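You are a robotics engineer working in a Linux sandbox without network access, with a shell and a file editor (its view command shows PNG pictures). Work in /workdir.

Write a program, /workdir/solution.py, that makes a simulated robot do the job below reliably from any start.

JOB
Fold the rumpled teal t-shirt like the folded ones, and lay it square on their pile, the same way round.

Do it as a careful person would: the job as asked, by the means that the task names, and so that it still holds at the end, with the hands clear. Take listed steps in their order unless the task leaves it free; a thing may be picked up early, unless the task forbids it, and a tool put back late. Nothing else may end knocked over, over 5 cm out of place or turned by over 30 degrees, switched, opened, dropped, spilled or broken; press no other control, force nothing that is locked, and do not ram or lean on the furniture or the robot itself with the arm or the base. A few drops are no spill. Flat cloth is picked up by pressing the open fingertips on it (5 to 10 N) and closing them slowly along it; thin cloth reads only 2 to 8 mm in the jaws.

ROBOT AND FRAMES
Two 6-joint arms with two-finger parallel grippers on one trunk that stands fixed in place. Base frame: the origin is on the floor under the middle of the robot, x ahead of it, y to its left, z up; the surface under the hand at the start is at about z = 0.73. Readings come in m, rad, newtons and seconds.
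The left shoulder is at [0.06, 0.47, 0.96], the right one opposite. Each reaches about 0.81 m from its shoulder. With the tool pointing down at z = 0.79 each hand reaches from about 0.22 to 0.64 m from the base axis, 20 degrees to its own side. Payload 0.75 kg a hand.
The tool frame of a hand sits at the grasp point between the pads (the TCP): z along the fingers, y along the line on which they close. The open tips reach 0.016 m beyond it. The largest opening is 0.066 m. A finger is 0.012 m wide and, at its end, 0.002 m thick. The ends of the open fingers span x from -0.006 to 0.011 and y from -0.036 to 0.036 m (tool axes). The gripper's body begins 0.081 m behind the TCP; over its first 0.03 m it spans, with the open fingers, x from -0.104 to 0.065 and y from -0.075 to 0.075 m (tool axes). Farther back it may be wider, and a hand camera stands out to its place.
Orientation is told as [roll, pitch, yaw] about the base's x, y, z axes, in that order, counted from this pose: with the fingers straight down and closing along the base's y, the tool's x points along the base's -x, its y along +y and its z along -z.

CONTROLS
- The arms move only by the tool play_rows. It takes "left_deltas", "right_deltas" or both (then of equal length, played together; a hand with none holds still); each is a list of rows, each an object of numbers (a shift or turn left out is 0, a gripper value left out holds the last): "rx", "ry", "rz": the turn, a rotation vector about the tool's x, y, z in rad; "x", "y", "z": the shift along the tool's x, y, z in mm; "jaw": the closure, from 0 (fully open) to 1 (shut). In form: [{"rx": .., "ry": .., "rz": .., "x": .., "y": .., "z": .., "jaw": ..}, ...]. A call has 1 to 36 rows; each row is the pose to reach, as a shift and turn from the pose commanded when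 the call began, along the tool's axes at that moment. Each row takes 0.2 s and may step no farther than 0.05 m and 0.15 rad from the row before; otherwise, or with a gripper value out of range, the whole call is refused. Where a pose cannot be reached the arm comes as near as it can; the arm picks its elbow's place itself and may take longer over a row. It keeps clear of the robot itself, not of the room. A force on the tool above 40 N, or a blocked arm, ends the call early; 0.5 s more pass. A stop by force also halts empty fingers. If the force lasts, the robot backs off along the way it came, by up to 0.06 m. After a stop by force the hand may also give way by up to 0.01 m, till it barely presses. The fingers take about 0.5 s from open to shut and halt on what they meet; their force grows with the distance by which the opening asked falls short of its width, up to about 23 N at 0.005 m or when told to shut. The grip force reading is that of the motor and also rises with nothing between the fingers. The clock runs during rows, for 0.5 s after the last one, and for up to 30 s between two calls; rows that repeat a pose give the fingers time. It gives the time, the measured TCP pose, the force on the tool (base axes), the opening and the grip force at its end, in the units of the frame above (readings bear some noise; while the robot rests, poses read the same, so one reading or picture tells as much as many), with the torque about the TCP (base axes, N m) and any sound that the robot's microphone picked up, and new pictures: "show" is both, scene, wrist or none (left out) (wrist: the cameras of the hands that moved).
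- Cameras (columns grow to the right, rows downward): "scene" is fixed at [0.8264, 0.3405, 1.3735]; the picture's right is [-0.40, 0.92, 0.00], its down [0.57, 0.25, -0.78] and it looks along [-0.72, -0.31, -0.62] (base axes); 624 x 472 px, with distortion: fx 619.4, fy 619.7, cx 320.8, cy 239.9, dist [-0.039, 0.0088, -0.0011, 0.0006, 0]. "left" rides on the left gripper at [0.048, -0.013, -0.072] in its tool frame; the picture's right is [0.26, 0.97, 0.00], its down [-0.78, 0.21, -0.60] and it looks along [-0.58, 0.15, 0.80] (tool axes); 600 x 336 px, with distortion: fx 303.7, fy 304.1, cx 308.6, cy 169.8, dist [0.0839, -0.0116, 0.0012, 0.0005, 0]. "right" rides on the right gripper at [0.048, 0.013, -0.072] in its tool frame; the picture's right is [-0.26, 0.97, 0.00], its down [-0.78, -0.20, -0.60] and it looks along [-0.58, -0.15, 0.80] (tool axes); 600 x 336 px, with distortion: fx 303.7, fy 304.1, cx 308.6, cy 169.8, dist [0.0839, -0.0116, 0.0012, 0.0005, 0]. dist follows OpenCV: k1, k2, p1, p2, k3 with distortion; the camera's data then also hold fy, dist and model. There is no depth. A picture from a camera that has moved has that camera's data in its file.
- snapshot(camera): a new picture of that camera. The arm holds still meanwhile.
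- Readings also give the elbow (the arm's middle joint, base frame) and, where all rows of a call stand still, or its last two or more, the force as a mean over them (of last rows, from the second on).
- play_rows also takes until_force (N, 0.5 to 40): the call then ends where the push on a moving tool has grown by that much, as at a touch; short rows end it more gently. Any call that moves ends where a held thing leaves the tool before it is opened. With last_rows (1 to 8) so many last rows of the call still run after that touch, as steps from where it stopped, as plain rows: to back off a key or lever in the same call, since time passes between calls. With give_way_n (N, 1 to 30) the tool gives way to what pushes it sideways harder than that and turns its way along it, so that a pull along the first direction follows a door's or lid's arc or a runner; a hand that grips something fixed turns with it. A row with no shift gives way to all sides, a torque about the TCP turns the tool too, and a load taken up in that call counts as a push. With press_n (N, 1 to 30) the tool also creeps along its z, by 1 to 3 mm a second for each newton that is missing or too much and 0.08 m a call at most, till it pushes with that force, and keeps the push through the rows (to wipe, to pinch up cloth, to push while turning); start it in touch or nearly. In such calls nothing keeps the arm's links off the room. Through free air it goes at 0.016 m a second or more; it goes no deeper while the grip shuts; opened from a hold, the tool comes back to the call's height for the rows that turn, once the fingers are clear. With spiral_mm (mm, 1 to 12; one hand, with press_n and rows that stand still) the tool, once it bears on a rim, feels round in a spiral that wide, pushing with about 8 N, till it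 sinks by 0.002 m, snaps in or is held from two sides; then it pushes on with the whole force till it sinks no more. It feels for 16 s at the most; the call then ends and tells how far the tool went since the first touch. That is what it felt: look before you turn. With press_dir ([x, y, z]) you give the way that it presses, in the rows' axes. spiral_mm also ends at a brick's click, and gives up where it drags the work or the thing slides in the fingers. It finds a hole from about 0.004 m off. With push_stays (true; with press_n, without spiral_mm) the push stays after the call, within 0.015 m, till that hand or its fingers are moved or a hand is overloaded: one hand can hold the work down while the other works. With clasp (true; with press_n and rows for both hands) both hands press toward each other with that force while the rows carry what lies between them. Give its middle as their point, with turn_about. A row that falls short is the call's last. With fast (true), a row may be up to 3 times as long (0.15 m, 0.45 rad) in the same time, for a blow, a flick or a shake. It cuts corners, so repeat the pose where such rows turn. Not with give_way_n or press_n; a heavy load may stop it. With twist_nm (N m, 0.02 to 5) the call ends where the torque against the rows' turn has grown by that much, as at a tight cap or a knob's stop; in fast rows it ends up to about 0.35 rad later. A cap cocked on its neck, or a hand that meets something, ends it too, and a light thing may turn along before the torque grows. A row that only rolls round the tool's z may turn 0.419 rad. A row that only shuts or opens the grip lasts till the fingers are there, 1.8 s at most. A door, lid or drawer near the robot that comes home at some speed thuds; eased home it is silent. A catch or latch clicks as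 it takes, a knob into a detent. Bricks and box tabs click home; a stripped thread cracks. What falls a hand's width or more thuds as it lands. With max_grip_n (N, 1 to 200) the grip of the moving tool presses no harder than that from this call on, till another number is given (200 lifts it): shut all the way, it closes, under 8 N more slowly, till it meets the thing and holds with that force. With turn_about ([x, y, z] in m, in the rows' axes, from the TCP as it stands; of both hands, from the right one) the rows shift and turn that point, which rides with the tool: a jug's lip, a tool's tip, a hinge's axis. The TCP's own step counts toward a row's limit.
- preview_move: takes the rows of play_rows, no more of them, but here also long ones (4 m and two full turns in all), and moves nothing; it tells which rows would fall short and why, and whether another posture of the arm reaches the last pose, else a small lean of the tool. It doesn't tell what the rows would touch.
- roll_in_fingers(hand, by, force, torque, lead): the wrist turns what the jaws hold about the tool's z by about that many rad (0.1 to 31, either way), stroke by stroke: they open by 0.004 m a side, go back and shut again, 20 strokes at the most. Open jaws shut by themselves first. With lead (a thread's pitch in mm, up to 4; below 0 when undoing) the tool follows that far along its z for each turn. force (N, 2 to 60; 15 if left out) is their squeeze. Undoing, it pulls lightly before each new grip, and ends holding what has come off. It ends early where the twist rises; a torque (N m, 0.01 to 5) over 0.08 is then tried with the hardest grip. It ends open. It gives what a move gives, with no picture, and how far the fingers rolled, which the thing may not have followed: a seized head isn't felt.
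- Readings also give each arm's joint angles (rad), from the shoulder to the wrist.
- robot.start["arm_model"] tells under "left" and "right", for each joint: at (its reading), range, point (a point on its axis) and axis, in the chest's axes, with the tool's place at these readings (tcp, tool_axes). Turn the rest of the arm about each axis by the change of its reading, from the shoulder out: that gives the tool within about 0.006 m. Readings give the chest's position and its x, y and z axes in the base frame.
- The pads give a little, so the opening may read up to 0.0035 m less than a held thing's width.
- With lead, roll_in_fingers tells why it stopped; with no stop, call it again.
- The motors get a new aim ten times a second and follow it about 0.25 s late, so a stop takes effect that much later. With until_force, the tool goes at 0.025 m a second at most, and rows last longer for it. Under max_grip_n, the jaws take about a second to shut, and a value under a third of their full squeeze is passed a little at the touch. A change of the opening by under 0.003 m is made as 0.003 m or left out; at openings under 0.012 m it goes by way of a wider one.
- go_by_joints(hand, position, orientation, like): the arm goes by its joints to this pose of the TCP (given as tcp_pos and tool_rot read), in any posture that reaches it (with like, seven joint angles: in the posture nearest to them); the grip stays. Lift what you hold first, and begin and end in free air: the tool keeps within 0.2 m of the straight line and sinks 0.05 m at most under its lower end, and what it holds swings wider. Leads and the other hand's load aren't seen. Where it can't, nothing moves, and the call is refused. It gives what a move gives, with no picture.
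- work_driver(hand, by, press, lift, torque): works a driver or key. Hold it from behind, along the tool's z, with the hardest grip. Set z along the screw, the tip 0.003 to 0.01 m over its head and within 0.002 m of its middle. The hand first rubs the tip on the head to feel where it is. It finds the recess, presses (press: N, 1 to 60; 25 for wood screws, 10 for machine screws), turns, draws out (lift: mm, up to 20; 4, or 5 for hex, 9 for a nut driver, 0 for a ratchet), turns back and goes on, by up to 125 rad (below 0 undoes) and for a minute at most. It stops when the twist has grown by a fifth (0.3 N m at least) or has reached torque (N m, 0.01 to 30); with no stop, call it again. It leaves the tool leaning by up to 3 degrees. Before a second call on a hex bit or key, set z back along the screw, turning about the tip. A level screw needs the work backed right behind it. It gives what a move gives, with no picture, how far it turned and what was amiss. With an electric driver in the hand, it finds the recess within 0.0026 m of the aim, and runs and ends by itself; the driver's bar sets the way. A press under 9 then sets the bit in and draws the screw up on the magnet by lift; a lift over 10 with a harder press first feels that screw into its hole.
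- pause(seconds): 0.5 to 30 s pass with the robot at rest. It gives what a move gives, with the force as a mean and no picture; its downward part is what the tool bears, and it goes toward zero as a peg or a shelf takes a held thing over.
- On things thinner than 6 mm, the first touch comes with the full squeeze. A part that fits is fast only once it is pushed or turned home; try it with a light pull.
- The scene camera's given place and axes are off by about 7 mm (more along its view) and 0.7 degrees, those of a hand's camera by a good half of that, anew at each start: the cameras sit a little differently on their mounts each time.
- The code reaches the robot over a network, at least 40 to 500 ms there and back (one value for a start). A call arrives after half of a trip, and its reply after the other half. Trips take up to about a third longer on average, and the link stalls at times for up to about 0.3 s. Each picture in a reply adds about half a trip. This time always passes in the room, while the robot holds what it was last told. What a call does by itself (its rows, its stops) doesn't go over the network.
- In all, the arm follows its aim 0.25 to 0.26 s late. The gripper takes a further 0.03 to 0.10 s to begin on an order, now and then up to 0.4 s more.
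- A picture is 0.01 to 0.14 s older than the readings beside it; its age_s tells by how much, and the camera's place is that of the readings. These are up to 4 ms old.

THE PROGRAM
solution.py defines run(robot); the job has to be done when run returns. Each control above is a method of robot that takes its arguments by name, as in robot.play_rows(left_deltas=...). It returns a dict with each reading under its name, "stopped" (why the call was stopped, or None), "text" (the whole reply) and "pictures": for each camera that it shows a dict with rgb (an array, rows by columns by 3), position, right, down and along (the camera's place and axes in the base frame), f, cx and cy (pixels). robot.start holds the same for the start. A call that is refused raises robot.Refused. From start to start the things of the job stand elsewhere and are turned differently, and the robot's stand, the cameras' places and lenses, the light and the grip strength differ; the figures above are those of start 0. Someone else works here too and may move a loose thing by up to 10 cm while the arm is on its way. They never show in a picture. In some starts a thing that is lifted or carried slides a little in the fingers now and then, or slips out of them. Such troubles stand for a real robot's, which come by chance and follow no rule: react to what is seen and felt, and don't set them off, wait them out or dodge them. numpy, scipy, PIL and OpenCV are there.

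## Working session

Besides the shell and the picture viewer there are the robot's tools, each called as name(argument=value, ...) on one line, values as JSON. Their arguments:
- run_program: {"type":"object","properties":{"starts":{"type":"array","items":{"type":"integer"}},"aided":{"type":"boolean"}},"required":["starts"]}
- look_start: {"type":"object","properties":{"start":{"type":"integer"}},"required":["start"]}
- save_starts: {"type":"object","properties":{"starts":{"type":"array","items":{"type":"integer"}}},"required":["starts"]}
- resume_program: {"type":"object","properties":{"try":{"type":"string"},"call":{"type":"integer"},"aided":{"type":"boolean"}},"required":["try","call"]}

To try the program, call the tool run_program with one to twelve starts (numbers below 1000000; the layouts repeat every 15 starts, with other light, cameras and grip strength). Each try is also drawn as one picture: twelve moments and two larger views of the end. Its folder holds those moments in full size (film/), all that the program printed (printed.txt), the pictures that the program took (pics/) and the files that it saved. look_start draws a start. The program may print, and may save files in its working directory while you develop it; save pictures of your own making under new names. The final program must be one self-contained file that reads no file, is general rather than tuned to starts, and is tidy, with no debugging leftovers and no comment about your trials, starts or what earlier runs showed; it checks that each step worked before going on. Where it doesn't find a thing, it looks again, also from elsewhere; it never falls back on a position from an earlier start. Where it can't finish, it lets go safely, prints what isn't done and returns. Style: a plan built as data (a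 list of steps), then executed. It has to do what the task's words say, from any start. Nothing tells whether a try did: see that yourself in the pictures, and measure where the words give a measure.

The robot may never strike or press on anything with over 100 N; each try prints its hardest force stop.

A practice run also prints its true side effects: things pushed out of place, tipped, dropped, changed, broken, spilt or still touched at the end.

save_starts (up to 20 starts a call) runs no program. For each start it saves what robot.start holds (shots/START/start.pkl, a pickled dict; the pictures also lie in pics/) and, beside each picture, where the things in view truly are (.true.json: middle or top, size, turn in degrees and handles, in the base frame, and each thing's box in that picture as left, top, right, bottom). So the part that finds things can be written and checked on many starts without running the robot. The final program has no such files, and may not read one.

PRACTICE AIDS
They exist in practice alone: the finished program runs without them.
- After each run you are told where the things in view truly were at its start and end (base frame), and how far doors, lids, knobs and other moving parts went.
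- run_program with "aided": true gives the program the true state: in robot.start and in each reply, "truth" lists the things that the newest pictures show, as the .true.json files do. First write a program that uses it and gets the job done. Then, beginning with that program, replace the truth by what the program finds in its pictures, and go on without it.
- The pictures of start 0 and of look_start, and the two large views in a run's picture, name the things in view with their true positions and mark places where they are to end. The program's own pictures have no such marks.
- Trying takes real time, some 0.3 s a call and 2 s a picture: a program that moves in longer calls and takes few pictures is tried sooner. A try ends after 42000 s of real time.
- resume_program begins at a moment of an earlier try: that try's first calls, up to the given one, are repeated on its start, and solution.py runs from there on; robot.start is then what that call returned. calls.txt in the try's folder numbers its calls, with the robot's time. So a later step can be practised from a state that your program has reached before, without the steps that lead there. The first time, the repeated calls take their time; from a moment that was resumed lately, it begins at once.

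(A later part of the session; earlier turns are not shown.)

View /workdir/viz/a.png

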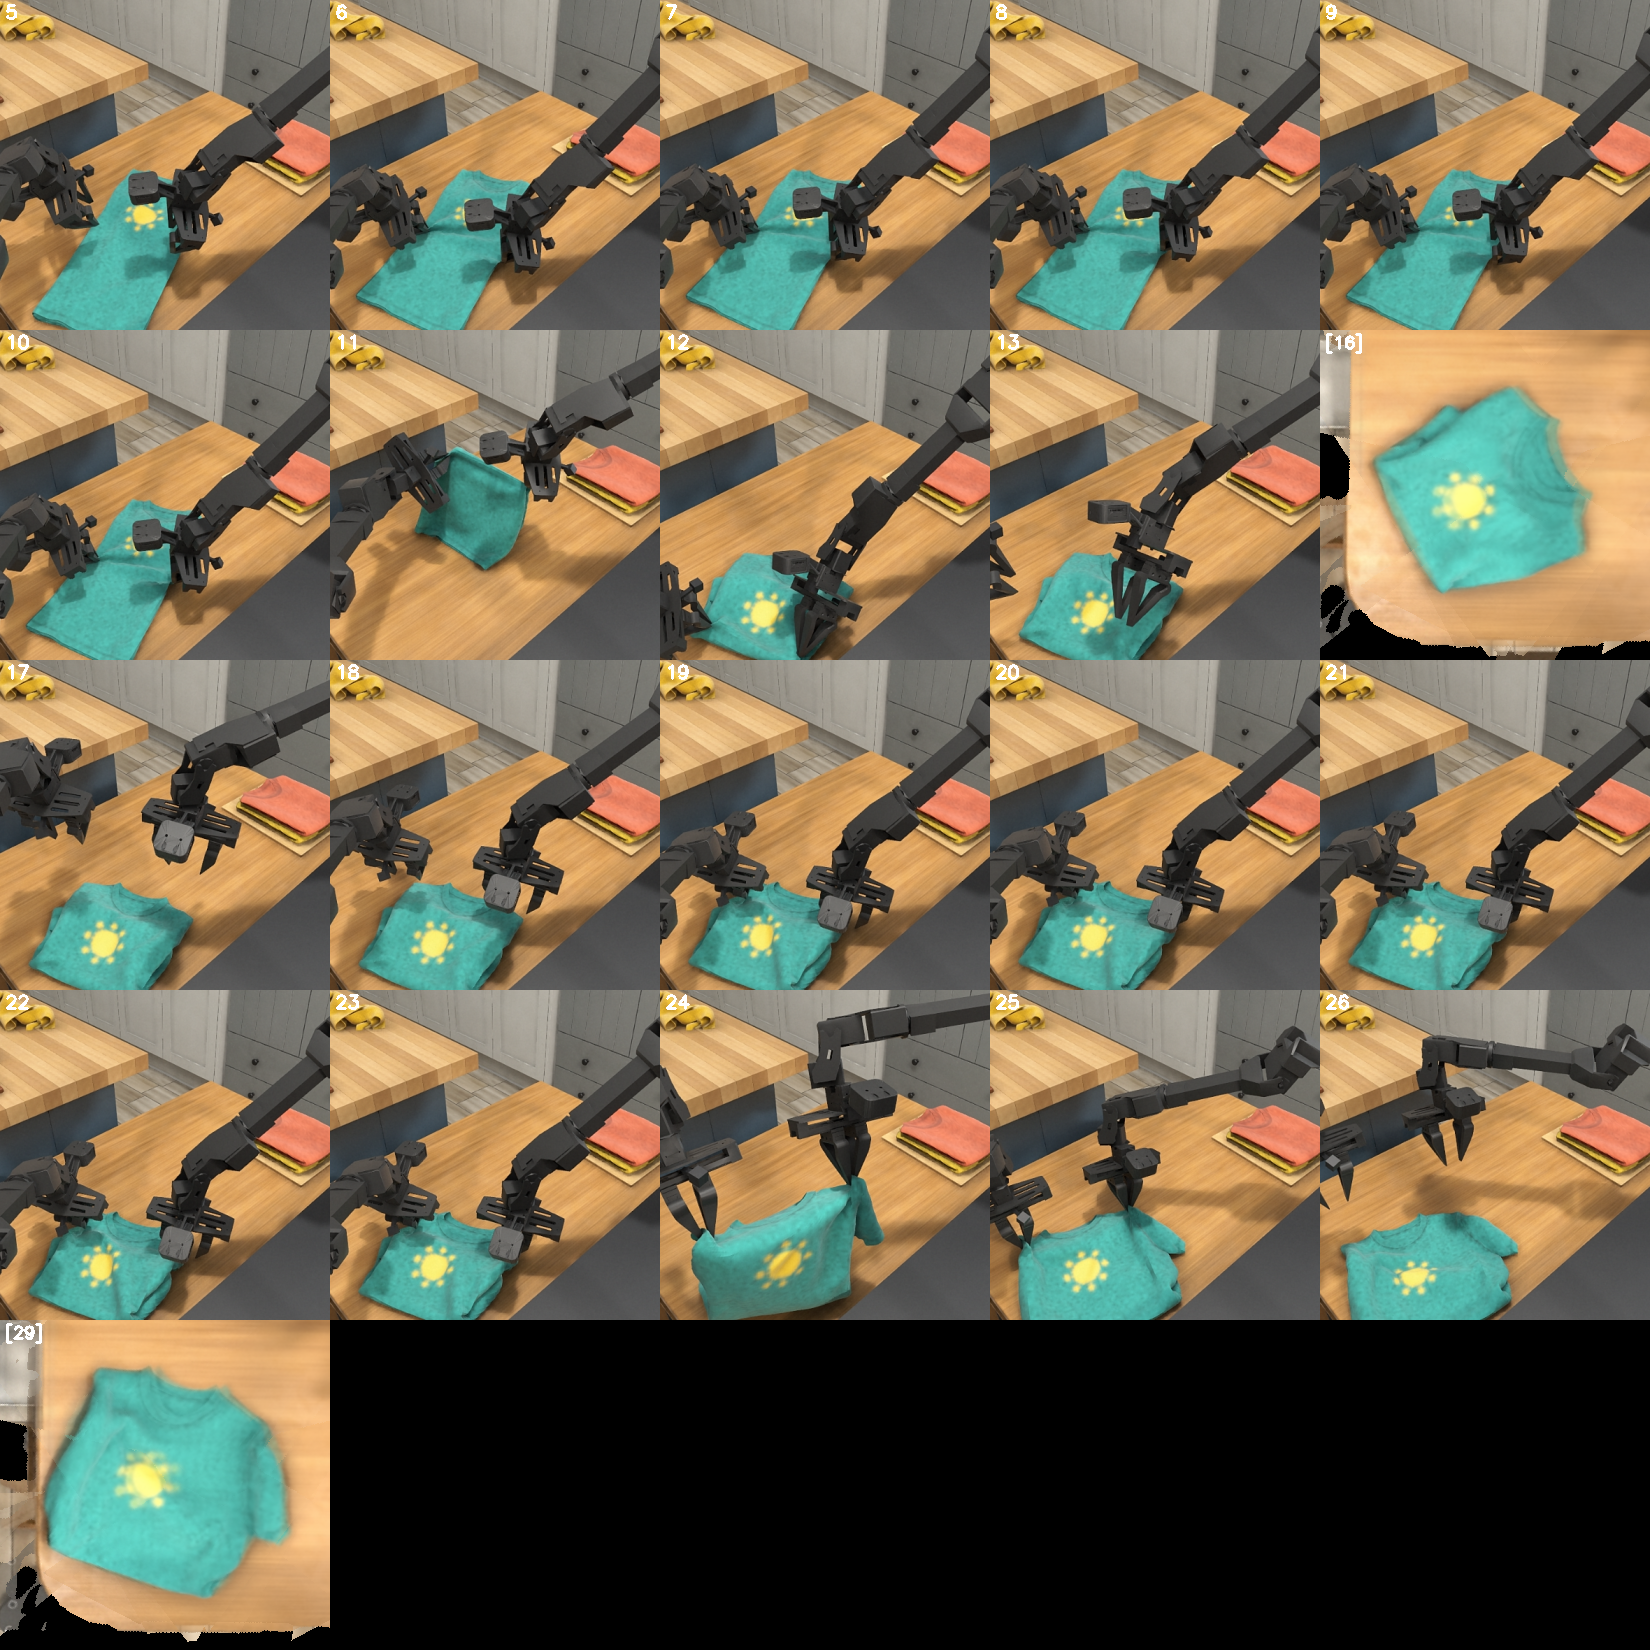

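```bash
cd /workdir; ls; ls runs | tail -30; wc -l src/*.py; cat src/p5_job.py
```

```text
dev
mont.py
pics
runs
shots
solution.py
src
src_old
start0
viz
015_start110
015_start111
015_start112
016_start105
016_start107
016_start108
016_start109
016_start112
016_start115
017_start113
018_start105
018_start107
018_start111
018_start113
018_start115
018_start116
019_start107
019_start110
019_start111
019_start113
019_start114
019_start115
020_start105
020_start107
020_start111
020_start113
020_start115
020_start116
021_start111
022_start111
  276 src/p1_arm.py
  260 src/p2_view.py
  274 src/p3_find.py
  228 src/p4_plan.py
  552 src/p5_job.py
 1590 total


# ---------------------------------------------------------------- the job

def mirrored(*points):
    return np.r_[points, np.conj(points)]


STRING = Drape(0.0, [(0.5, 0.53), (0.36, 0.39), (0.04, 0.06), (0.0, 0.025)], mirrored(0.02j, 0.25 + 0.07j, 0.48 + 0.03j))
SHAKE = Drape(0.44, [(0.34, 0.33), (0.29, 0.22), (0.0, 0.025)], mirrored(0.22j, 0.27 + 0.17j))
FLATTEN = Drape(0.29, [(0.16, 0.48), (0.36, 0.47), (0.36, 0.47), (0.33, 0.35), (0.04, 0.05), (0.0, 0.02)],
                mirrored(-0.025 + 0.16j, 0.33 + 0.19j, 0.44 + 0.1j))
# The rows for each leg of FLATTEN: it swings the shirt out beyond the hands' reach before it is drawn flat.
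FLING = (2, 2, 1, 9, 2)
FOLD = Drape(None, [(0.33, 0.35), (0.17, 0.18), (0.04, 0.05), (0.0, 0.02)],
             mirrored(-0.015 + 0.21j, 0.11 + 0.21j, 0.24 + 0.2j, 0.27 + 0.12j))
TUCK = Drape(None, [(0.01, 0.05), (0.055, 0.11), (0.09, 0.11), (0.01, 0.035), (-0.015, 0.02)], None)
HALVE = Drape(None, [(0.255, 0.155), (0.19, 0.13), (0.115, 0.07), (0.035, 0.035), (0.0, 0.025)], mirrored(-0.01 + 0.09j), 0.1)
HALVING_GAINS, HALVING_SLACK = (0.0, 0.03, 0.06), 0.065
CARRY = Drape(None, [(0.18, 0.23), (0.175, 0.185), (0.115, 0.135), (0.03, 0.05), (0.0, 0.02)], mirrored(-0.05 + 0.11j, 0.18 + 0.1j), 0.205)

# How cloth is pinched: the opening, how far below the surface the fingertips are sent, and the least
# that the jaws read when they hold enough layers.
Grip = namedtuple("Grip", "opening depth thickness")
TIP_GRIP, HEM_GRIP = Grip(0.04, -0.001, 0.001), Grip(0.035, 0.004, 0.001)
FOLD_GRIP, HALF_GRIP, STACK_GRIP = Grip(0.046, 0.008, 0.0024), Grip(0.055, 0.008, 0.003), Grip(0.054, 0.002, 0.004)

# A fold comes to lie this far beyond the line on which it was pinched.
FOLD_BULGE = 0.008
# The folded shirt is carried this far from its collar, the jaws closing this far inside its sides.
CARRY_INSET, ASTRIDE_INSET = 0.052, 0.012
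# The rounded edges of a shirt on the pile make it look this much smaller all round.
ROUNDING = 0.006
HEM_INSET, FOLD_STRETCH, LONGEST_SPAN, MOST_EFFORT = 0.001, 0.015, 0.5, 60
TAUT_FORCE, PULL_FORCE, PUSH_FORCE = 14, 10, 4
# The board under the pile: its top, its rim beside the shirts, and the way over which a slant grows e-fold in a push.
BOARD_Z, BOARD_RIM, SLEW = TABLE_Z + 0.008, 0.022, 0.177
LONGEST_SLIDE = 0.135


def shifted(poses, shift):
    return {arm: Pose(pose.position + shift, pose.axes) for arm, pose in poses.items()}


def parted(poses, shift):
    """The left hand shifted this way and the right hand the other."""
    return {arm: Pose(pose.position + at(arm.side * shift, 0.0), pose.axes) for arm, pose in poses.items()}


def cheapest(moves):
    return min(moves, key=lambda move: move.cost)


def ring(middle, radius):
    return middle + radius * np.exp(0.25j * np.pi * np.arange(8))


class Job:
    """What the robot knows of the table, and the steps and tests that PLAN is made of."""

    def __init__(self, robot):
        self.body = Body(robot)
        self.arms = self.body.arms
        self.samples = {}
        self.table = self.pile = self.home = self.cloth = self.hem = self.front = self.package = None
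        self.on_pile = self.pile_moved = False
        self.widest, self.stack_miss = SHAKE.span, 0j

    # -------------------------------------------------------- looking

    def travel(self, poses, opening, show=None):
        """Bring hands to these poses through free air; a hand that is not needed gets out of the way first."""
        rests = {arm: posture(arm, *OVERVIEWS[-1]) for arm in self.arms if arm not in poses}
        rests = {arm: rest for arm, rest in rests.items() if rows_needed(arm.goal, rest) > 0.5}
        stopped = (rests and self.body.move(Way(rests), between=by_joints)
                   or self.body.move(Way(poses, opening), Way(poses), between=by_joints, show=show))
        if stopped:
            raise Setback(stopped)

    def view_from(self, poses):
        self.travel(poses, JAW_SPAN, "wrist")
        views = self.body.views()
        self.samples.update((view.arm, view) for view in views)
        return views

    def views_from(self, postures):
        return [view for numbers in postures for view in self.view_from({arm: posture(arm, *numbers) for arm in self.arms})]

    def close_views(self, points, z, count, earlier=()):
        arm, views = min(self.arms, key=lambda arm: abs(flat(arm.shoulder) - points.mean())), list(earlier)
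        for _ in range(count):
            views += self.view_from({arm: vantage(self.samples[arm], points, z, views)})
        return views

    def survey(self):
        """Calibrate the arms and find the table and the pile; a second round looks from other places."""
        views = []
        for offset in (0, (-0.02, 0.03, -0.01, 0.15, 0.05, -0.05)):
            views += self.views_from(np.add(SURVEY, offset))
            for arm in self.arms:
                mask_fingers(arm, views)
            table = find_table(views) if len(calibrate(self.arms, views)) >= 10 else None
            near = None if table is None else spot_pile(views, table)
            if near is not None:
                for arm in self.arms:
                    arm.walls = far_edges(table)
                self.measure_pile(near)
                self.table = table
                return
        raise Setback("the table or the pile cannot be made out")

    def measure_pile(self, near):
        """Find the pile close to a point: by its orange shirt, or by the teal one once that covers it."""
        views = []
        for radius in (0.14, 0.19, 0.24):
            views = self.close_views(ring(near, radius), TABLE_Z + 0.06, 2 if views else 3, views)
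            pile = self.pile_under_shirt(views) if self.on_pile else find_pile(views, near)
            if pile:
                self.pile = pile
                self.home = self.home if self.pile_moved else pile
                return
        raise Setback("the pile cannot be made out")

    def pile_under_shirt(self, views):
        cloth = Cloth(views, self.cloth.z)
        package = cloth.folded(cloth.z) if cloth.whole else None
        if package is None:
            return None
        slant, offset = package.collar / self.package.collar, self.pile.middle - self.package.middle
        self.cloth, self.package = cloth, package
        return self.pile._replace(middle=package.middle + slant * offset, collar=slant * self.pile.collar)

    def look(self):
        """Find the shirt and work out how it lies."""
        if self.table is None:
            self.survey()
        self.hem = self.front = self.package = None
        if self.on_pile:
            self.cloth = Cloth(self.close_views(ring(self.pile.middle, 0.16), self.pile.top, 3), self.pile.top + 0.018)
            self.on_pile = self.cloth.area > 0 and (self.cloth.inside(ring(self.pile.middle, 0.06)) > 0).any()
        if not self.on_pile:
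            views = self.views_from(OVERVIEWS)
            self.cloth = Cloth(views)
            if not self.cloth.whole:
                views += self.views_from([numbers for numbers in SURVEY if numbers not in OVERVIEWS])
                self.cloth = Cloth(views)
            if self.cloth.area < 0.008:
                raise Setback("the shirt cannot be found")
            if self.cloth.area < 0.055:
                self.cloth = Cloth(views, TABLE_Z + 0.02)
            elif self.is_pile_home():
                self.hem, self.front = self.cloth.hem(), self.cloth.front()
        self.package = self.cloth.folded(self.cloth.z)

    def room(self, *piles):
        """How far each cell of ROOM_GRID lies inside the table's edge and clear of the pile, or piles."""
        return np.min([self.table] + [-0.03 - wall.beyond(ROOM_GRID.points) for wall in self.body.left.walls]
                      + [beyond(pile, ROOM_GRID.points) - 0.04 for pile in (self.pile, *piles)], 0)

    # -------------------------------------------------------- tests

    @property
    def width(self):
        return self.pile.width + 2 * ROUNDING

    @property
    def length(self):
        return self.pile.length + 2 * ROUNDING

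    def is_pile_home(self):
        return abs(self.pile.middle - self.home.middle) < 0.03 and abs(np.angle(self.pile.collar / self.home.collar)) < 0.3

    def is_at_hand(self):
        return not self.on_pile and self.is_pile_home() and self.pinch_effort(*self.cloth.tips(0.024), LOOSE) < 20

    def shows_hem(self):
        return self.hem is not None

    def lies_face_up(self):
        return self.front is not None

    def is_neat(self, side):
        return abs(self.front.half_width(side) - self.width / 2) < 0.02 and self.front.unevenness(side) < 0.016

    def has_one_fold(self):
        return self.front is not None and len(self.front.open) == 1 and self.is_neat(-self.front.open[0])

    def is_strip(self):
        return (self.front is not None and self.is_neat(1) and self.is_neat(-1)
                and abs(self.front.half_width(1) + self.front.half_width(-1) - self.width - 0.003) < 0.021)

    def is_folded(self):
        package = self.package
        return (package is not None and abs(package.width - self.width) < 0.026 and abs(package.length - self.length) < 0.026
                and beyond(package, self.cloth.outline).max() < 0.017)

    def is_out_of_the_way(self):
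        return self.is_folded() and (self.on_pile or (
            ROOM_GRID.sample(self.room(*self.lane()), self.cloth.outline).min() > -0.005
            and ROOM_GRID.sample(self.room(self.station), flat(tip_of(self.body.right, self.shoulder_pinch()))) > 0.02))

    def is_ready_to_stack(self):
        return self.is_folded() and (self.on_pile or self.is_pile_near())

    def is_pile_near(self):
        return self.stack_effort(self.pile) < self.stack_effort(self.station) + 3

    def is_stacked(self):
        if not (self.on_pile and self.is_folded()):
            return False
        misses = (corners_of(self.package) - corners_of(self.pile._replace(width=self.width, length=self.length))) / self.pile.collar
        return max(np.abs(misses.real).max(), np.abs(misses.imag).max()) < 0.023

    def is_done(self):
        return self.is_stacked() and self.is_pile_home()

    # -------------------------------------------------------- handling cloth

    def pinch(self, poses, grip):
        """Press the open fingertips on the cloth and close them along it; a hand that gets too little goes deeper."""
        body = self.body
        poses = {arm: Pose(pose.position + 0.008 * abs(pose.axes[2, 0]) * UP, pose.axes) for arm, pose in poses.items()}
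        self.travel(shifted(poses, 0.14 * UP), grip.opening)
        if body.move(Way(shifted(poses, 0.035 * UP), rows=4), show="wrist") or not all([arm.settle() for arm in poses]):
            raise Setback("the hands cannot get at the shirt")
        if self.cloth.has_moved(body.views()):
            raise Setback("the shirt has been moved")
        lacking = poses
        for depth in grip.depth + np.array([0.0, 0.004, 0.008]):
            down = shifted(lacking, -depth * UP)
            if body.move(Way(shifted(lacking, 0.008 * UP), grip.opening), Way(down, rows=2), Way(down), Way(down, 0.0)):
                body.move(Way({arm: arm.goal for arm in lacking}, 0.0))
            lacking = {arm: pose for arm, pose in lacking.items() if not grip.thickness <= arm.width < 0.6 * grip.opening}
            if not lacking:
                return
        if not all(0.001 <= arm.width < 0.6 * grip.opening for arm in lacking):
            raise Setback("a pinch came up empty")

    def let_go(self, arms, away=0j):
        """Open the hands where they are, then take them up."""
        poses = {arm: arm.goal for arm in arms}
        if self.body.move(Way(poses, 0.03), Way(shifted(poses, at(away, 0.025)), rows=2), Way(shifted(poses, at(away, 0.14)))):
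            self.body.move(Way({arm: Pose(arm.goal.position + 0.1 * UP, arm.goal.axes) for arm in arms}, 0.03))

    def withdraw(self):
        """Open and raise whichever hand is down at the table."""
        low = [arm for arm in self.arms if arm.pose().position[2] < TABLE_Z + 0.13]
        if low:
            self.let_go(low)

    def pull_taut(self, poses, line, most):
        """Part the hands until the cloth between them pulls; returns how far each went."""
        self.body.move(Way(parted(poses, 0.015 * line), rows=2))
        self.body.move(Way(parted(poses, most * line)), until_force=TAUT_FORCE)
        return np.mean([arm.side * (flat(arm.goal.position - pose.position) / line).real for arm, pose in poses.items()]) * line

    def perform(self, move, grip, spread=0.0, fling=None):
        """Pinch, lift, lay down and let go. While it hangs, the cloth may be spread by up to so much."""
        if move.cost > MOST_EFFORT:
            raise OutOfReach("the hands cannot do that from here")
        self.pinch(move.poses[0], grip)
        poses, last = move.poses, move.holds[-1]
        stopped = self.body.move(*map(Way, poses[1:move.hang + 1]))
        if spread > 0.03 and not stopped:
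            gained = self.pull_taut(poses[move.hang], last.line, spread / 2)
            poses = [parted(stop, gained) for stop in poses]
        if fling and not stopped:
            stopped = self.body.move(*(Way(stop, rows=rows) for stop, rows in zip(poses[move.hang + 1:], fling)), fast=True)
        else:
            stopped = self.body.move(*map(Way, poses[move.hang + (not stopped):]))
        if stopped:
            self.body.move(Way(poses[-1]))
        self.let_go(poses[0], 0.015 * unit(last.middle - move.holds[-2].middle))

    def pinch_effort(self, first, second, leans=ROUGH):
        return np.min([effort(self.arms, [hold], leans) for hold in pinches(first, second)], 0)

    def takes(self, first, second, leans=FINE):
        """The ways of pinching two points that are not much harder than the easiest."""
        holds = pinches(first, second)
        efforts = [effort(self.arms, [hold], leans) for hold in holds]
        return [hold for hold, own in zip(holds, efforts) if own < min(efforts) + 4]

    # -------------------------------------------------------- steps with the shirt

    def fetch(self):
        """Drag the shirt by one end to where both hands can take it."""
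        if not (self.on_pile or self.is_pile_home()):
            return self.return_pile()
        places = ROOM_GRID.points[::6, ::6][self.room()[::6, ::6] > 0.05]
        tips, floor = ([self.pile.middle] * 2, self.pile.top) if self.on_pile else (self.cloth.tips(0.024), TABLE_Z)
< truncated lines 339-341 >
...abs(other - places)
            costs = (self.pinch_effort(places, places + unit(other - places) * np.clip(apart, 0.3, SHAKE.span))
                     + excess((0.38 - apart) / 0.03) + 5 * np.abs(places - tip))
            for arm in self.arms:
                best = np.argmin(costs + excess((np.abs(places - flat(arm.shoulder)) - 0.64) / 0.02))
                holds = [Hold(tip + share * (places[best] - tip), z, unit(places[best] - tip))
                         for share, z in ((0, floor), (0.1, floor + 0.08), (0.5, floor + 0.12), (1, TABLE_Z + 0.025))]
                move = plan_move([arm], holds[:2], holds[2:], LOOSE)
                moves.append(move._replace(cost=move.cost + costs[best]))
        self.perform(cheapest(moves), TIP_GRIP)

    def string_out(self):
        """Hang the shirt by one end and lay it out in a line, then by the end that hung lowest."""
        def afterwards(place):
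            return self.pinch_effort(place(0.02), place(0.46))

        held = self.cloth.middle
        for again in (False, True):
            if again:
                self.look()
            tip = max(self.cloth.tips(0.018), key=lambda tip: abs(tip - held))
            arm = min(self.arms, key=lambda arm: abs(tip - flat(arm.shoulder)))
            move = cheapest(plan_drape([arm], self.room(), Hold(tip, TABLE_Z, 1j), STRING, trail, afterwards, LOOSE) for trail in (1, -1))
            self.perform(move, TIP_GRIP)
            held = move.holds[-1].middle
        self.widest = LONGEST_SPAN

    def shake_out(self):
        """Lift the shirt by its two furthest tips, pull it taut and lay it down again."""
        def afterwards(place):
            return self.pinch_effort(place(0.25 + 0.145j), place(0.25 - 0.145j))

        tips = self.cloth.tips(0.024)
        drape = SHAKE._replace(span=max(abs(tips[0] - tips[1]), 0.28))
        move = cheapest(plan_drape(self.arms, self.room(), pinch, drape, 1, afterwards, LOOSE) for pinch in self.takes(*tips, LOOSE))
        self.perform(move, TIP_GRIP, self.widest - drape.span)

    def lay_flat(self):
        """Lift the shirt by the corners of its hem and lay it down with the print on top."""
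        def afterwards(place):
            return np.min([self.pinch_effort(place(0.015 + offset), place(0.385 + offset), WRY) for offset in (0.085j, -0.085j)], 0)

        way, emblem = unit(self.hem[-1] - self.hem[0]), self.cloth.emblem
        first, last = self.hem[0] + way * (0.014 + 1j * HEM_INSET), self.hem[-1] + way * (-0.014 + 1j * HEM_INSET)
        face_up = emblem is not None and ((emblem - first) / way).imag > 0.18 and self.cloth.reach(emblem, 1j * way) > 0.08
        move = cheapest(plan_drape(self.arms, self.room(), pinch, FLATTEN, np.sign((pinch.line / way).real) * (-1 if face_up else 1),
                                   afterwards) for pinch in self.takes(first, last))
        self.perform(move, HEM_GRIP, fling=FLING)

    def tuck_holds(self, pinch, inward):
        trail = np.sign((inward / (-1j * pinch.line)).real)
        return [pinch] + drape_holds(TUCK._replace(span=pinch.span + FOLD_STRETCH), pinch.middle, pinch.line, trail)

    def fold_side(self):
        """Lift the shirt by a line beside its middle and lay it down on the side that hangs behind.

        An earlier fold on the other side falls open meanwhile.
        """
        offset, front, moves = self.width / 2 - FOLD_BULGE, self.front, []

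        def afterwards(collar_side, place):
            ends, inward = (place(2 * offset + 0.19j), place(2 * offset - 0.19j)), place(0) - place(1)
            way = place(1j * collar_side) - place(0)
            across = Hold(place(offset), TABLE_Z, 1j * way, self.width - 0.024)
            crest = self.halving_holds(across, way, 0.0)[-1]
            return (effort(self.arms, self.tuck_holds(pinches(*ends)[0], inward)) + effort(self.arms, [across], ROUGH_THICK)
                    + stretch(self.arms, [crest]) + cramp(self.room(), crest.middle + way * HALVE.outline[:, None]))

        for side in front.open or [min((1, -1), key=front.unevenness)]:
            for pinch in self.takes(*front.ends(side * min(offset, front.half_width(side) - 0.012))):
                trail = np.sign((-side * 1j * front.way / (-1j * pinch.line)).real)
                moves.append(plan_drape(self.arms, self.room(), pinch, FOLD._replace(span=pinch.span + FOLD_STRETCH), trail,
                                        partial(afterwards, np.sign((front.way / pinch.line).real))))
        self.perform(cheapest(moves), FOLD_GRIP)

    def tuck_side(self):
        """Lift the second fold line just high enough for the open side to slip under it."""
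        front, side = self.front, self.front.open[0]
        offset = self.width / 2 - FOLD_BULGE + 0.7 * (self.width / 2 - front.half_width(-side))
        ways = [self.tuck_holds(pinch, -side * 1j * front.way) for pinch in self.takes(*front.ends(side * offset))]
        self.perform(cheapest(plan_move(self.arms, holds[:2], holds[2:]) for holds in ways), FOLD_GRIP)

    def halving_holds(self, pinch, way, gain):
        """The holds with which a strip that points this way is halved.

        Drawing it toward its collar first lets the hands end `gain` nearer.
        """
        (start, height), trail = HALVE.way[0], np.sign((way / (-1j * pinch.line)).real)
        drape = HALVE._replace(span=pinch.span + 0.005, way=[(start + HALVING_SLACK, height)] * (gain > 0) + HALVE.way)
        return drape_holds(drape, pinch.middle + way * (gain - start), pinch.line, trail)

    def astride(self, middle, way, z=TABLE_Z):
        """The ways of taking both sides of a strip that points this way."""
        sides = (middle + across * (self.cloth.reach(middle, across) - ASTRIDE_INSET) for across in (1j * way, -1j * way))
        return [pinch._replace(z=z) for pinch in pinches(*sides)]

    def halve(self):
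        """Lift the strip across its middle and draw it over its lower half; both ends stay on the table."""
        front, moves = self.front, []
        for pinch in self.astride(front.place(front.length - self.length - 0.002), front.way):
            for gain in HALVING_GAINS:
                holds = self.halving_holds(pinch, front.way, gain)
                move = plan_move(self.arms, lifting(pinch, holds[0], HALVE.clear), holds, THICK)
                moves.append(move._replace(cost=move.cost + 60 * gain + cramp(self.room(), holds[-1].middle + front.way * HALVE.outline)))
        self.perform(cheapest(moves), HALF_GRIP)

    def shoulders(self, package, z=TABLE_Z):
        """The hold astride both sides of a folded shirt, near its collar."""
        return Hold(package.middle + package.collar * (package.length / 2 - CARRY_INSET), z, 1j * package.collar,
                    package.width - 2 * ASTRIDE_INSET)

    def shoulder_pinch(self, z=TABLE_Z):
        return self.astride(self.shoulders(self.package).middle, self.package.collar, z)[0]

    def make_way(self):
        """Carry the folded shirt to where it is clear of the pile's way and easy to take again."""
        pinch = self.shoulder_pinch()

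        def afterwards(place):
            again = Hold(place(0), TABLE_Z, 1j * (place(0) - place(1)), pinch.span)
            return effort(self.arms, [again], ROUGH_ASTRIDE) + 0.5 * swing_between(again.line, 1j * self.station.collar) ** 2

        self.perform(plan_drape(self.arms, self.room(*self.lane()), pinch, CARRY._replace(span=pinch.span), -1, afterwards, ASTRIDE), STACK_GRIP)

    def stack_holds(self, place, span):
        return drape_holds(CARRY._replace(span=span), self.shoulders(place).middle, 1j * place.collar, -1, place.top)

    def stack_effort(self, pile):
        holds = self.stack_holds(pile._replace(collar=pile.collar + 0 * pile.middle), self.width - 2 * ASTRIDE_INSET)
        return effort(self.arms, [self.shoulders(Folded(0.35 + 0 * pile.middle, 1 + 0 * pile.middle, self.width, 0, 0))] + holds, ROUGH_ASTRIDE)

    def stack(self):
        """Lift the folded shirt by its shoulders, so that no fold can open, and lay it down on the pile."""
        package, pile = self.package, self.pile
        pinch = self.shoulder_pinch(pile.top + 0.002 if self.on_pile else TABLE_Z)
        if self.on_pile:
            self.stack_miss += 0.7 * (package.middle - pile.middle)
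        holds = self.stack_holds(pile._replace(middle=pile.middle - self.stack_miss, length=package.length), pinch.span)
        self.perform(plan_move(self.arms, lifting(pinch, holds[0], holds[0].z - pinch.z), holds, ASTRIDE), STACK_GRIP)
        self.on_pile = True

    # -------------------------------------------------------- steps with the pile

    @cached_property
    def station(self):
        """The nearest place on the table at which both hands can lay a shirt on the pile."""
        home = self.home
        shifts = np.add.outer(np.linspace(-0.15, 0.1, 11), 1j * np.linspace(-0.42, 0.42, 43)).ravel()
        shifts = home.collar * shifts[np.abs(shifts.real) <= 0.5 * np.abs(shifts.imag)]
        margins = ROOM_GRID.sample(self.table, corners_of(home)[:, None] + shifts)
        costs = (self.stack_effort(home._replace(middle=home.middle + shifts)) + 25 * np.abs(shifts)
                 + excess((np.minimum(margins[:, np.abs(shifts).argmin(), None], 0.02) - margins) / 0.005).sum(0))
        return home._replace(middle=home.middle + shifts[costs.argmin()])

    def lane(self):
        """The places that the pile passes on its way to the station."""
        return [self.home._replace(middle=middle) for middle in np.linspace(self.pile.middle, self.station.middle, 5)]

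    def slide_pile(self, goal, pull):
        """Move the pile a stretch toward a goal: pull the board by a fingertip on its rim, or push it by its edge.

        The spot that is touched is the one that also turns the board the way the goal lies.
        """
        body, pile, sign = self.body, self.pile, -1 if pull else 1
        shift = goal.middle - pile.middle
        shift /= np.ceil(abs(shift) / LONGEST_SLIDE)
        side = max((1j, -1j, 1, -1), key=lambda side: (-sign * shift / pile.collar / side).real)
        half = (pile.length if side.real else pile.width) / 2 + (BOARD_RIM / 2 if pull else BOARD_RIM)
        spots = side * (half + 1j * np.linspace(-0.07, 0.07, 29))
        slant = np.clip(np.angle(goal.collar / pile.collar), -abs(shift), abs(shift))
        ways = shift + spots * pile.collar * (np.exp(1j * slant) - 1)
        best = np.argmin(np.abs(np.angle(-sign * spots * pile.collar / ways) * (np.exp(sign * np.abs(ways) / SLEW) - 1) - slant))
        touch, outward = pile.middle + pile.collar * spots[best], side * pile.collar
        points = [touch + (0 if pull else 0.018 * outward), touch + ways[best] + 0.012 * unit(ways[best])]
        first, last = cheapest(poking(arm, points, BOARD_Z if pull else TABLE_Z, -outward) for arm in self.arms).poses
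        arm, aside = next(iter(first)), at(0.015 * outward, 0.0)
        self.travel(shifted(first, 2 * aside + 0.13 * UP), 0.0)
        if (body.move(Way(shifted(first, aside + 0.012 * UP), rows=10), Way(shifted(first, 0.5 * aside + 0.008 * UP)))
                or not arm.settle() or body.move(Way(shifted(first, 0.005 * UP)), Way(first))):
            raise Setback("the hand cannot get at the board")
        self.pile_moved = True
        body.move(Way(first, rows=4), Way(last, rows=int(abs(shift) / 0.014) + 1),
                  press_n=PULL_FORCE if pull else PUSH_FORCE, press_dir=(-arm.command.axes[2]).tolist())
        rest = {arm: arm.pose()}
        body.move(Way(shifted(rest, 0.06 * UP + (0 if pull else aside))), Way(shifted(rest, 3 * aside + 0.22 * UP)),
                  Way(shifted(rest, 3 * aside + 0.18 * UP), rows=2))
        arm.settle()
        self.measure_pile(pile.middle + shift)

    def draw_pile(self):
        self.measure_pile(self.pile.middle)
        for _ in range(5):
            if not self.is_pile_near():
                self.slide_pile(self.station, pull=True)

    def return_pile(self):
        """Push the pile back, stopping a little short so that the board stays on the table."""
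        goal = self.home._replace(middle=self.home.middle + 0.008 * unit(self.pile.middle - self.home.middle))
        self.measure_pile(self.pile.middle)
        for _ in range(5):
            if abs(self.pile.middle - goal.middle) > 0.018:
                self.slide_pile(goal, pull=False)


# ---------------------------------------------------------------- the plan

# A step is skipped when its result, or that of a later one, shows. It is given up for an earlier one after so many tries.
Step = namedtuple("Step", "name act done tries")

PLAN = [
    Step("bring the shirt within reach of both hands", Job.fetch, Job.is_at_hand, np.inf),
    Step("string it out if shaking did not help", Job.string_out, Job.is_at_hand, 3),
    Step("shake it out until its hem shows", Job.shake_out, Job.shows_hem, 1),
    Step("lay it flat and face up", Job.lay_flat, Job.lies_face_up, 3),
    Step("fold one side under", Job.fold_side, Job.has_one_fold, 3),
    Step("tuck the other side under", Job.tuck_side, Job.is_strip, 2),
    Step("fold it in half", Job.halve, Job.is_folded, 2),
    Step("carry it out of the pile's way", Job.make_way, Job.is_out_of_the_way, 2),
    Step("draw the pile within reach of both hands", Job.draw_pile, Job.is_ready_to_stack, np.inf),
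    Step("lay the shirt square on the pile", Job.stack, Job.is_stacked, 4),
    Step("slide the pile back to its place", Job.return_pile, Job.is_done, np.inf),
]
MOST_STEPS = 36


def execute(job, plan):
    """Look, then take the step after the furthest one whose result shows; returns the steps that are left."""
    left, tries = plan, np.zeros(len(plan))
    for _ in range(MOST_STEPS):
        number = 0
        try:
            job.look()
            ready = [0] + [k + 1 for k, step in enumerate(plan) if step.done(job)]
            left = plan[ready[-1]:]
            if not left:
                break
            number = max((k for k in ready if tries[k] < plan[k].tries), default=0)
            print(plan[number].name)
            plan[number].act(job)
            tries[number] += 1
            tries[number + 1:] = 0
        except (Setback, job.body.robot.Refused) as setback:
            print(f"  setback: {setback}")
            tries[number] += np.inf if isinstance(setback, OutOfReach) else 0.5
            job.withdraw()
    return left


def run(robot):
    job = Job(robot)
    left = execute(job, PLAN)
    try:
        if left and job.pile_moved and not job.is_pile_home():
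            job.return_pile()
        job.travel({arm: posture(arm, *OVERVIEWS[-1]) for arm in job.arms}, JAW_SPAN)
    except (Setback, robot.Refused) as setback:
        print(f"  setback: {setback}")
        job.withdraw()
    print("Not done: " + "; ".join(step.name for step in left) if left else "Done: the shirt lies folded on the pile.")
```

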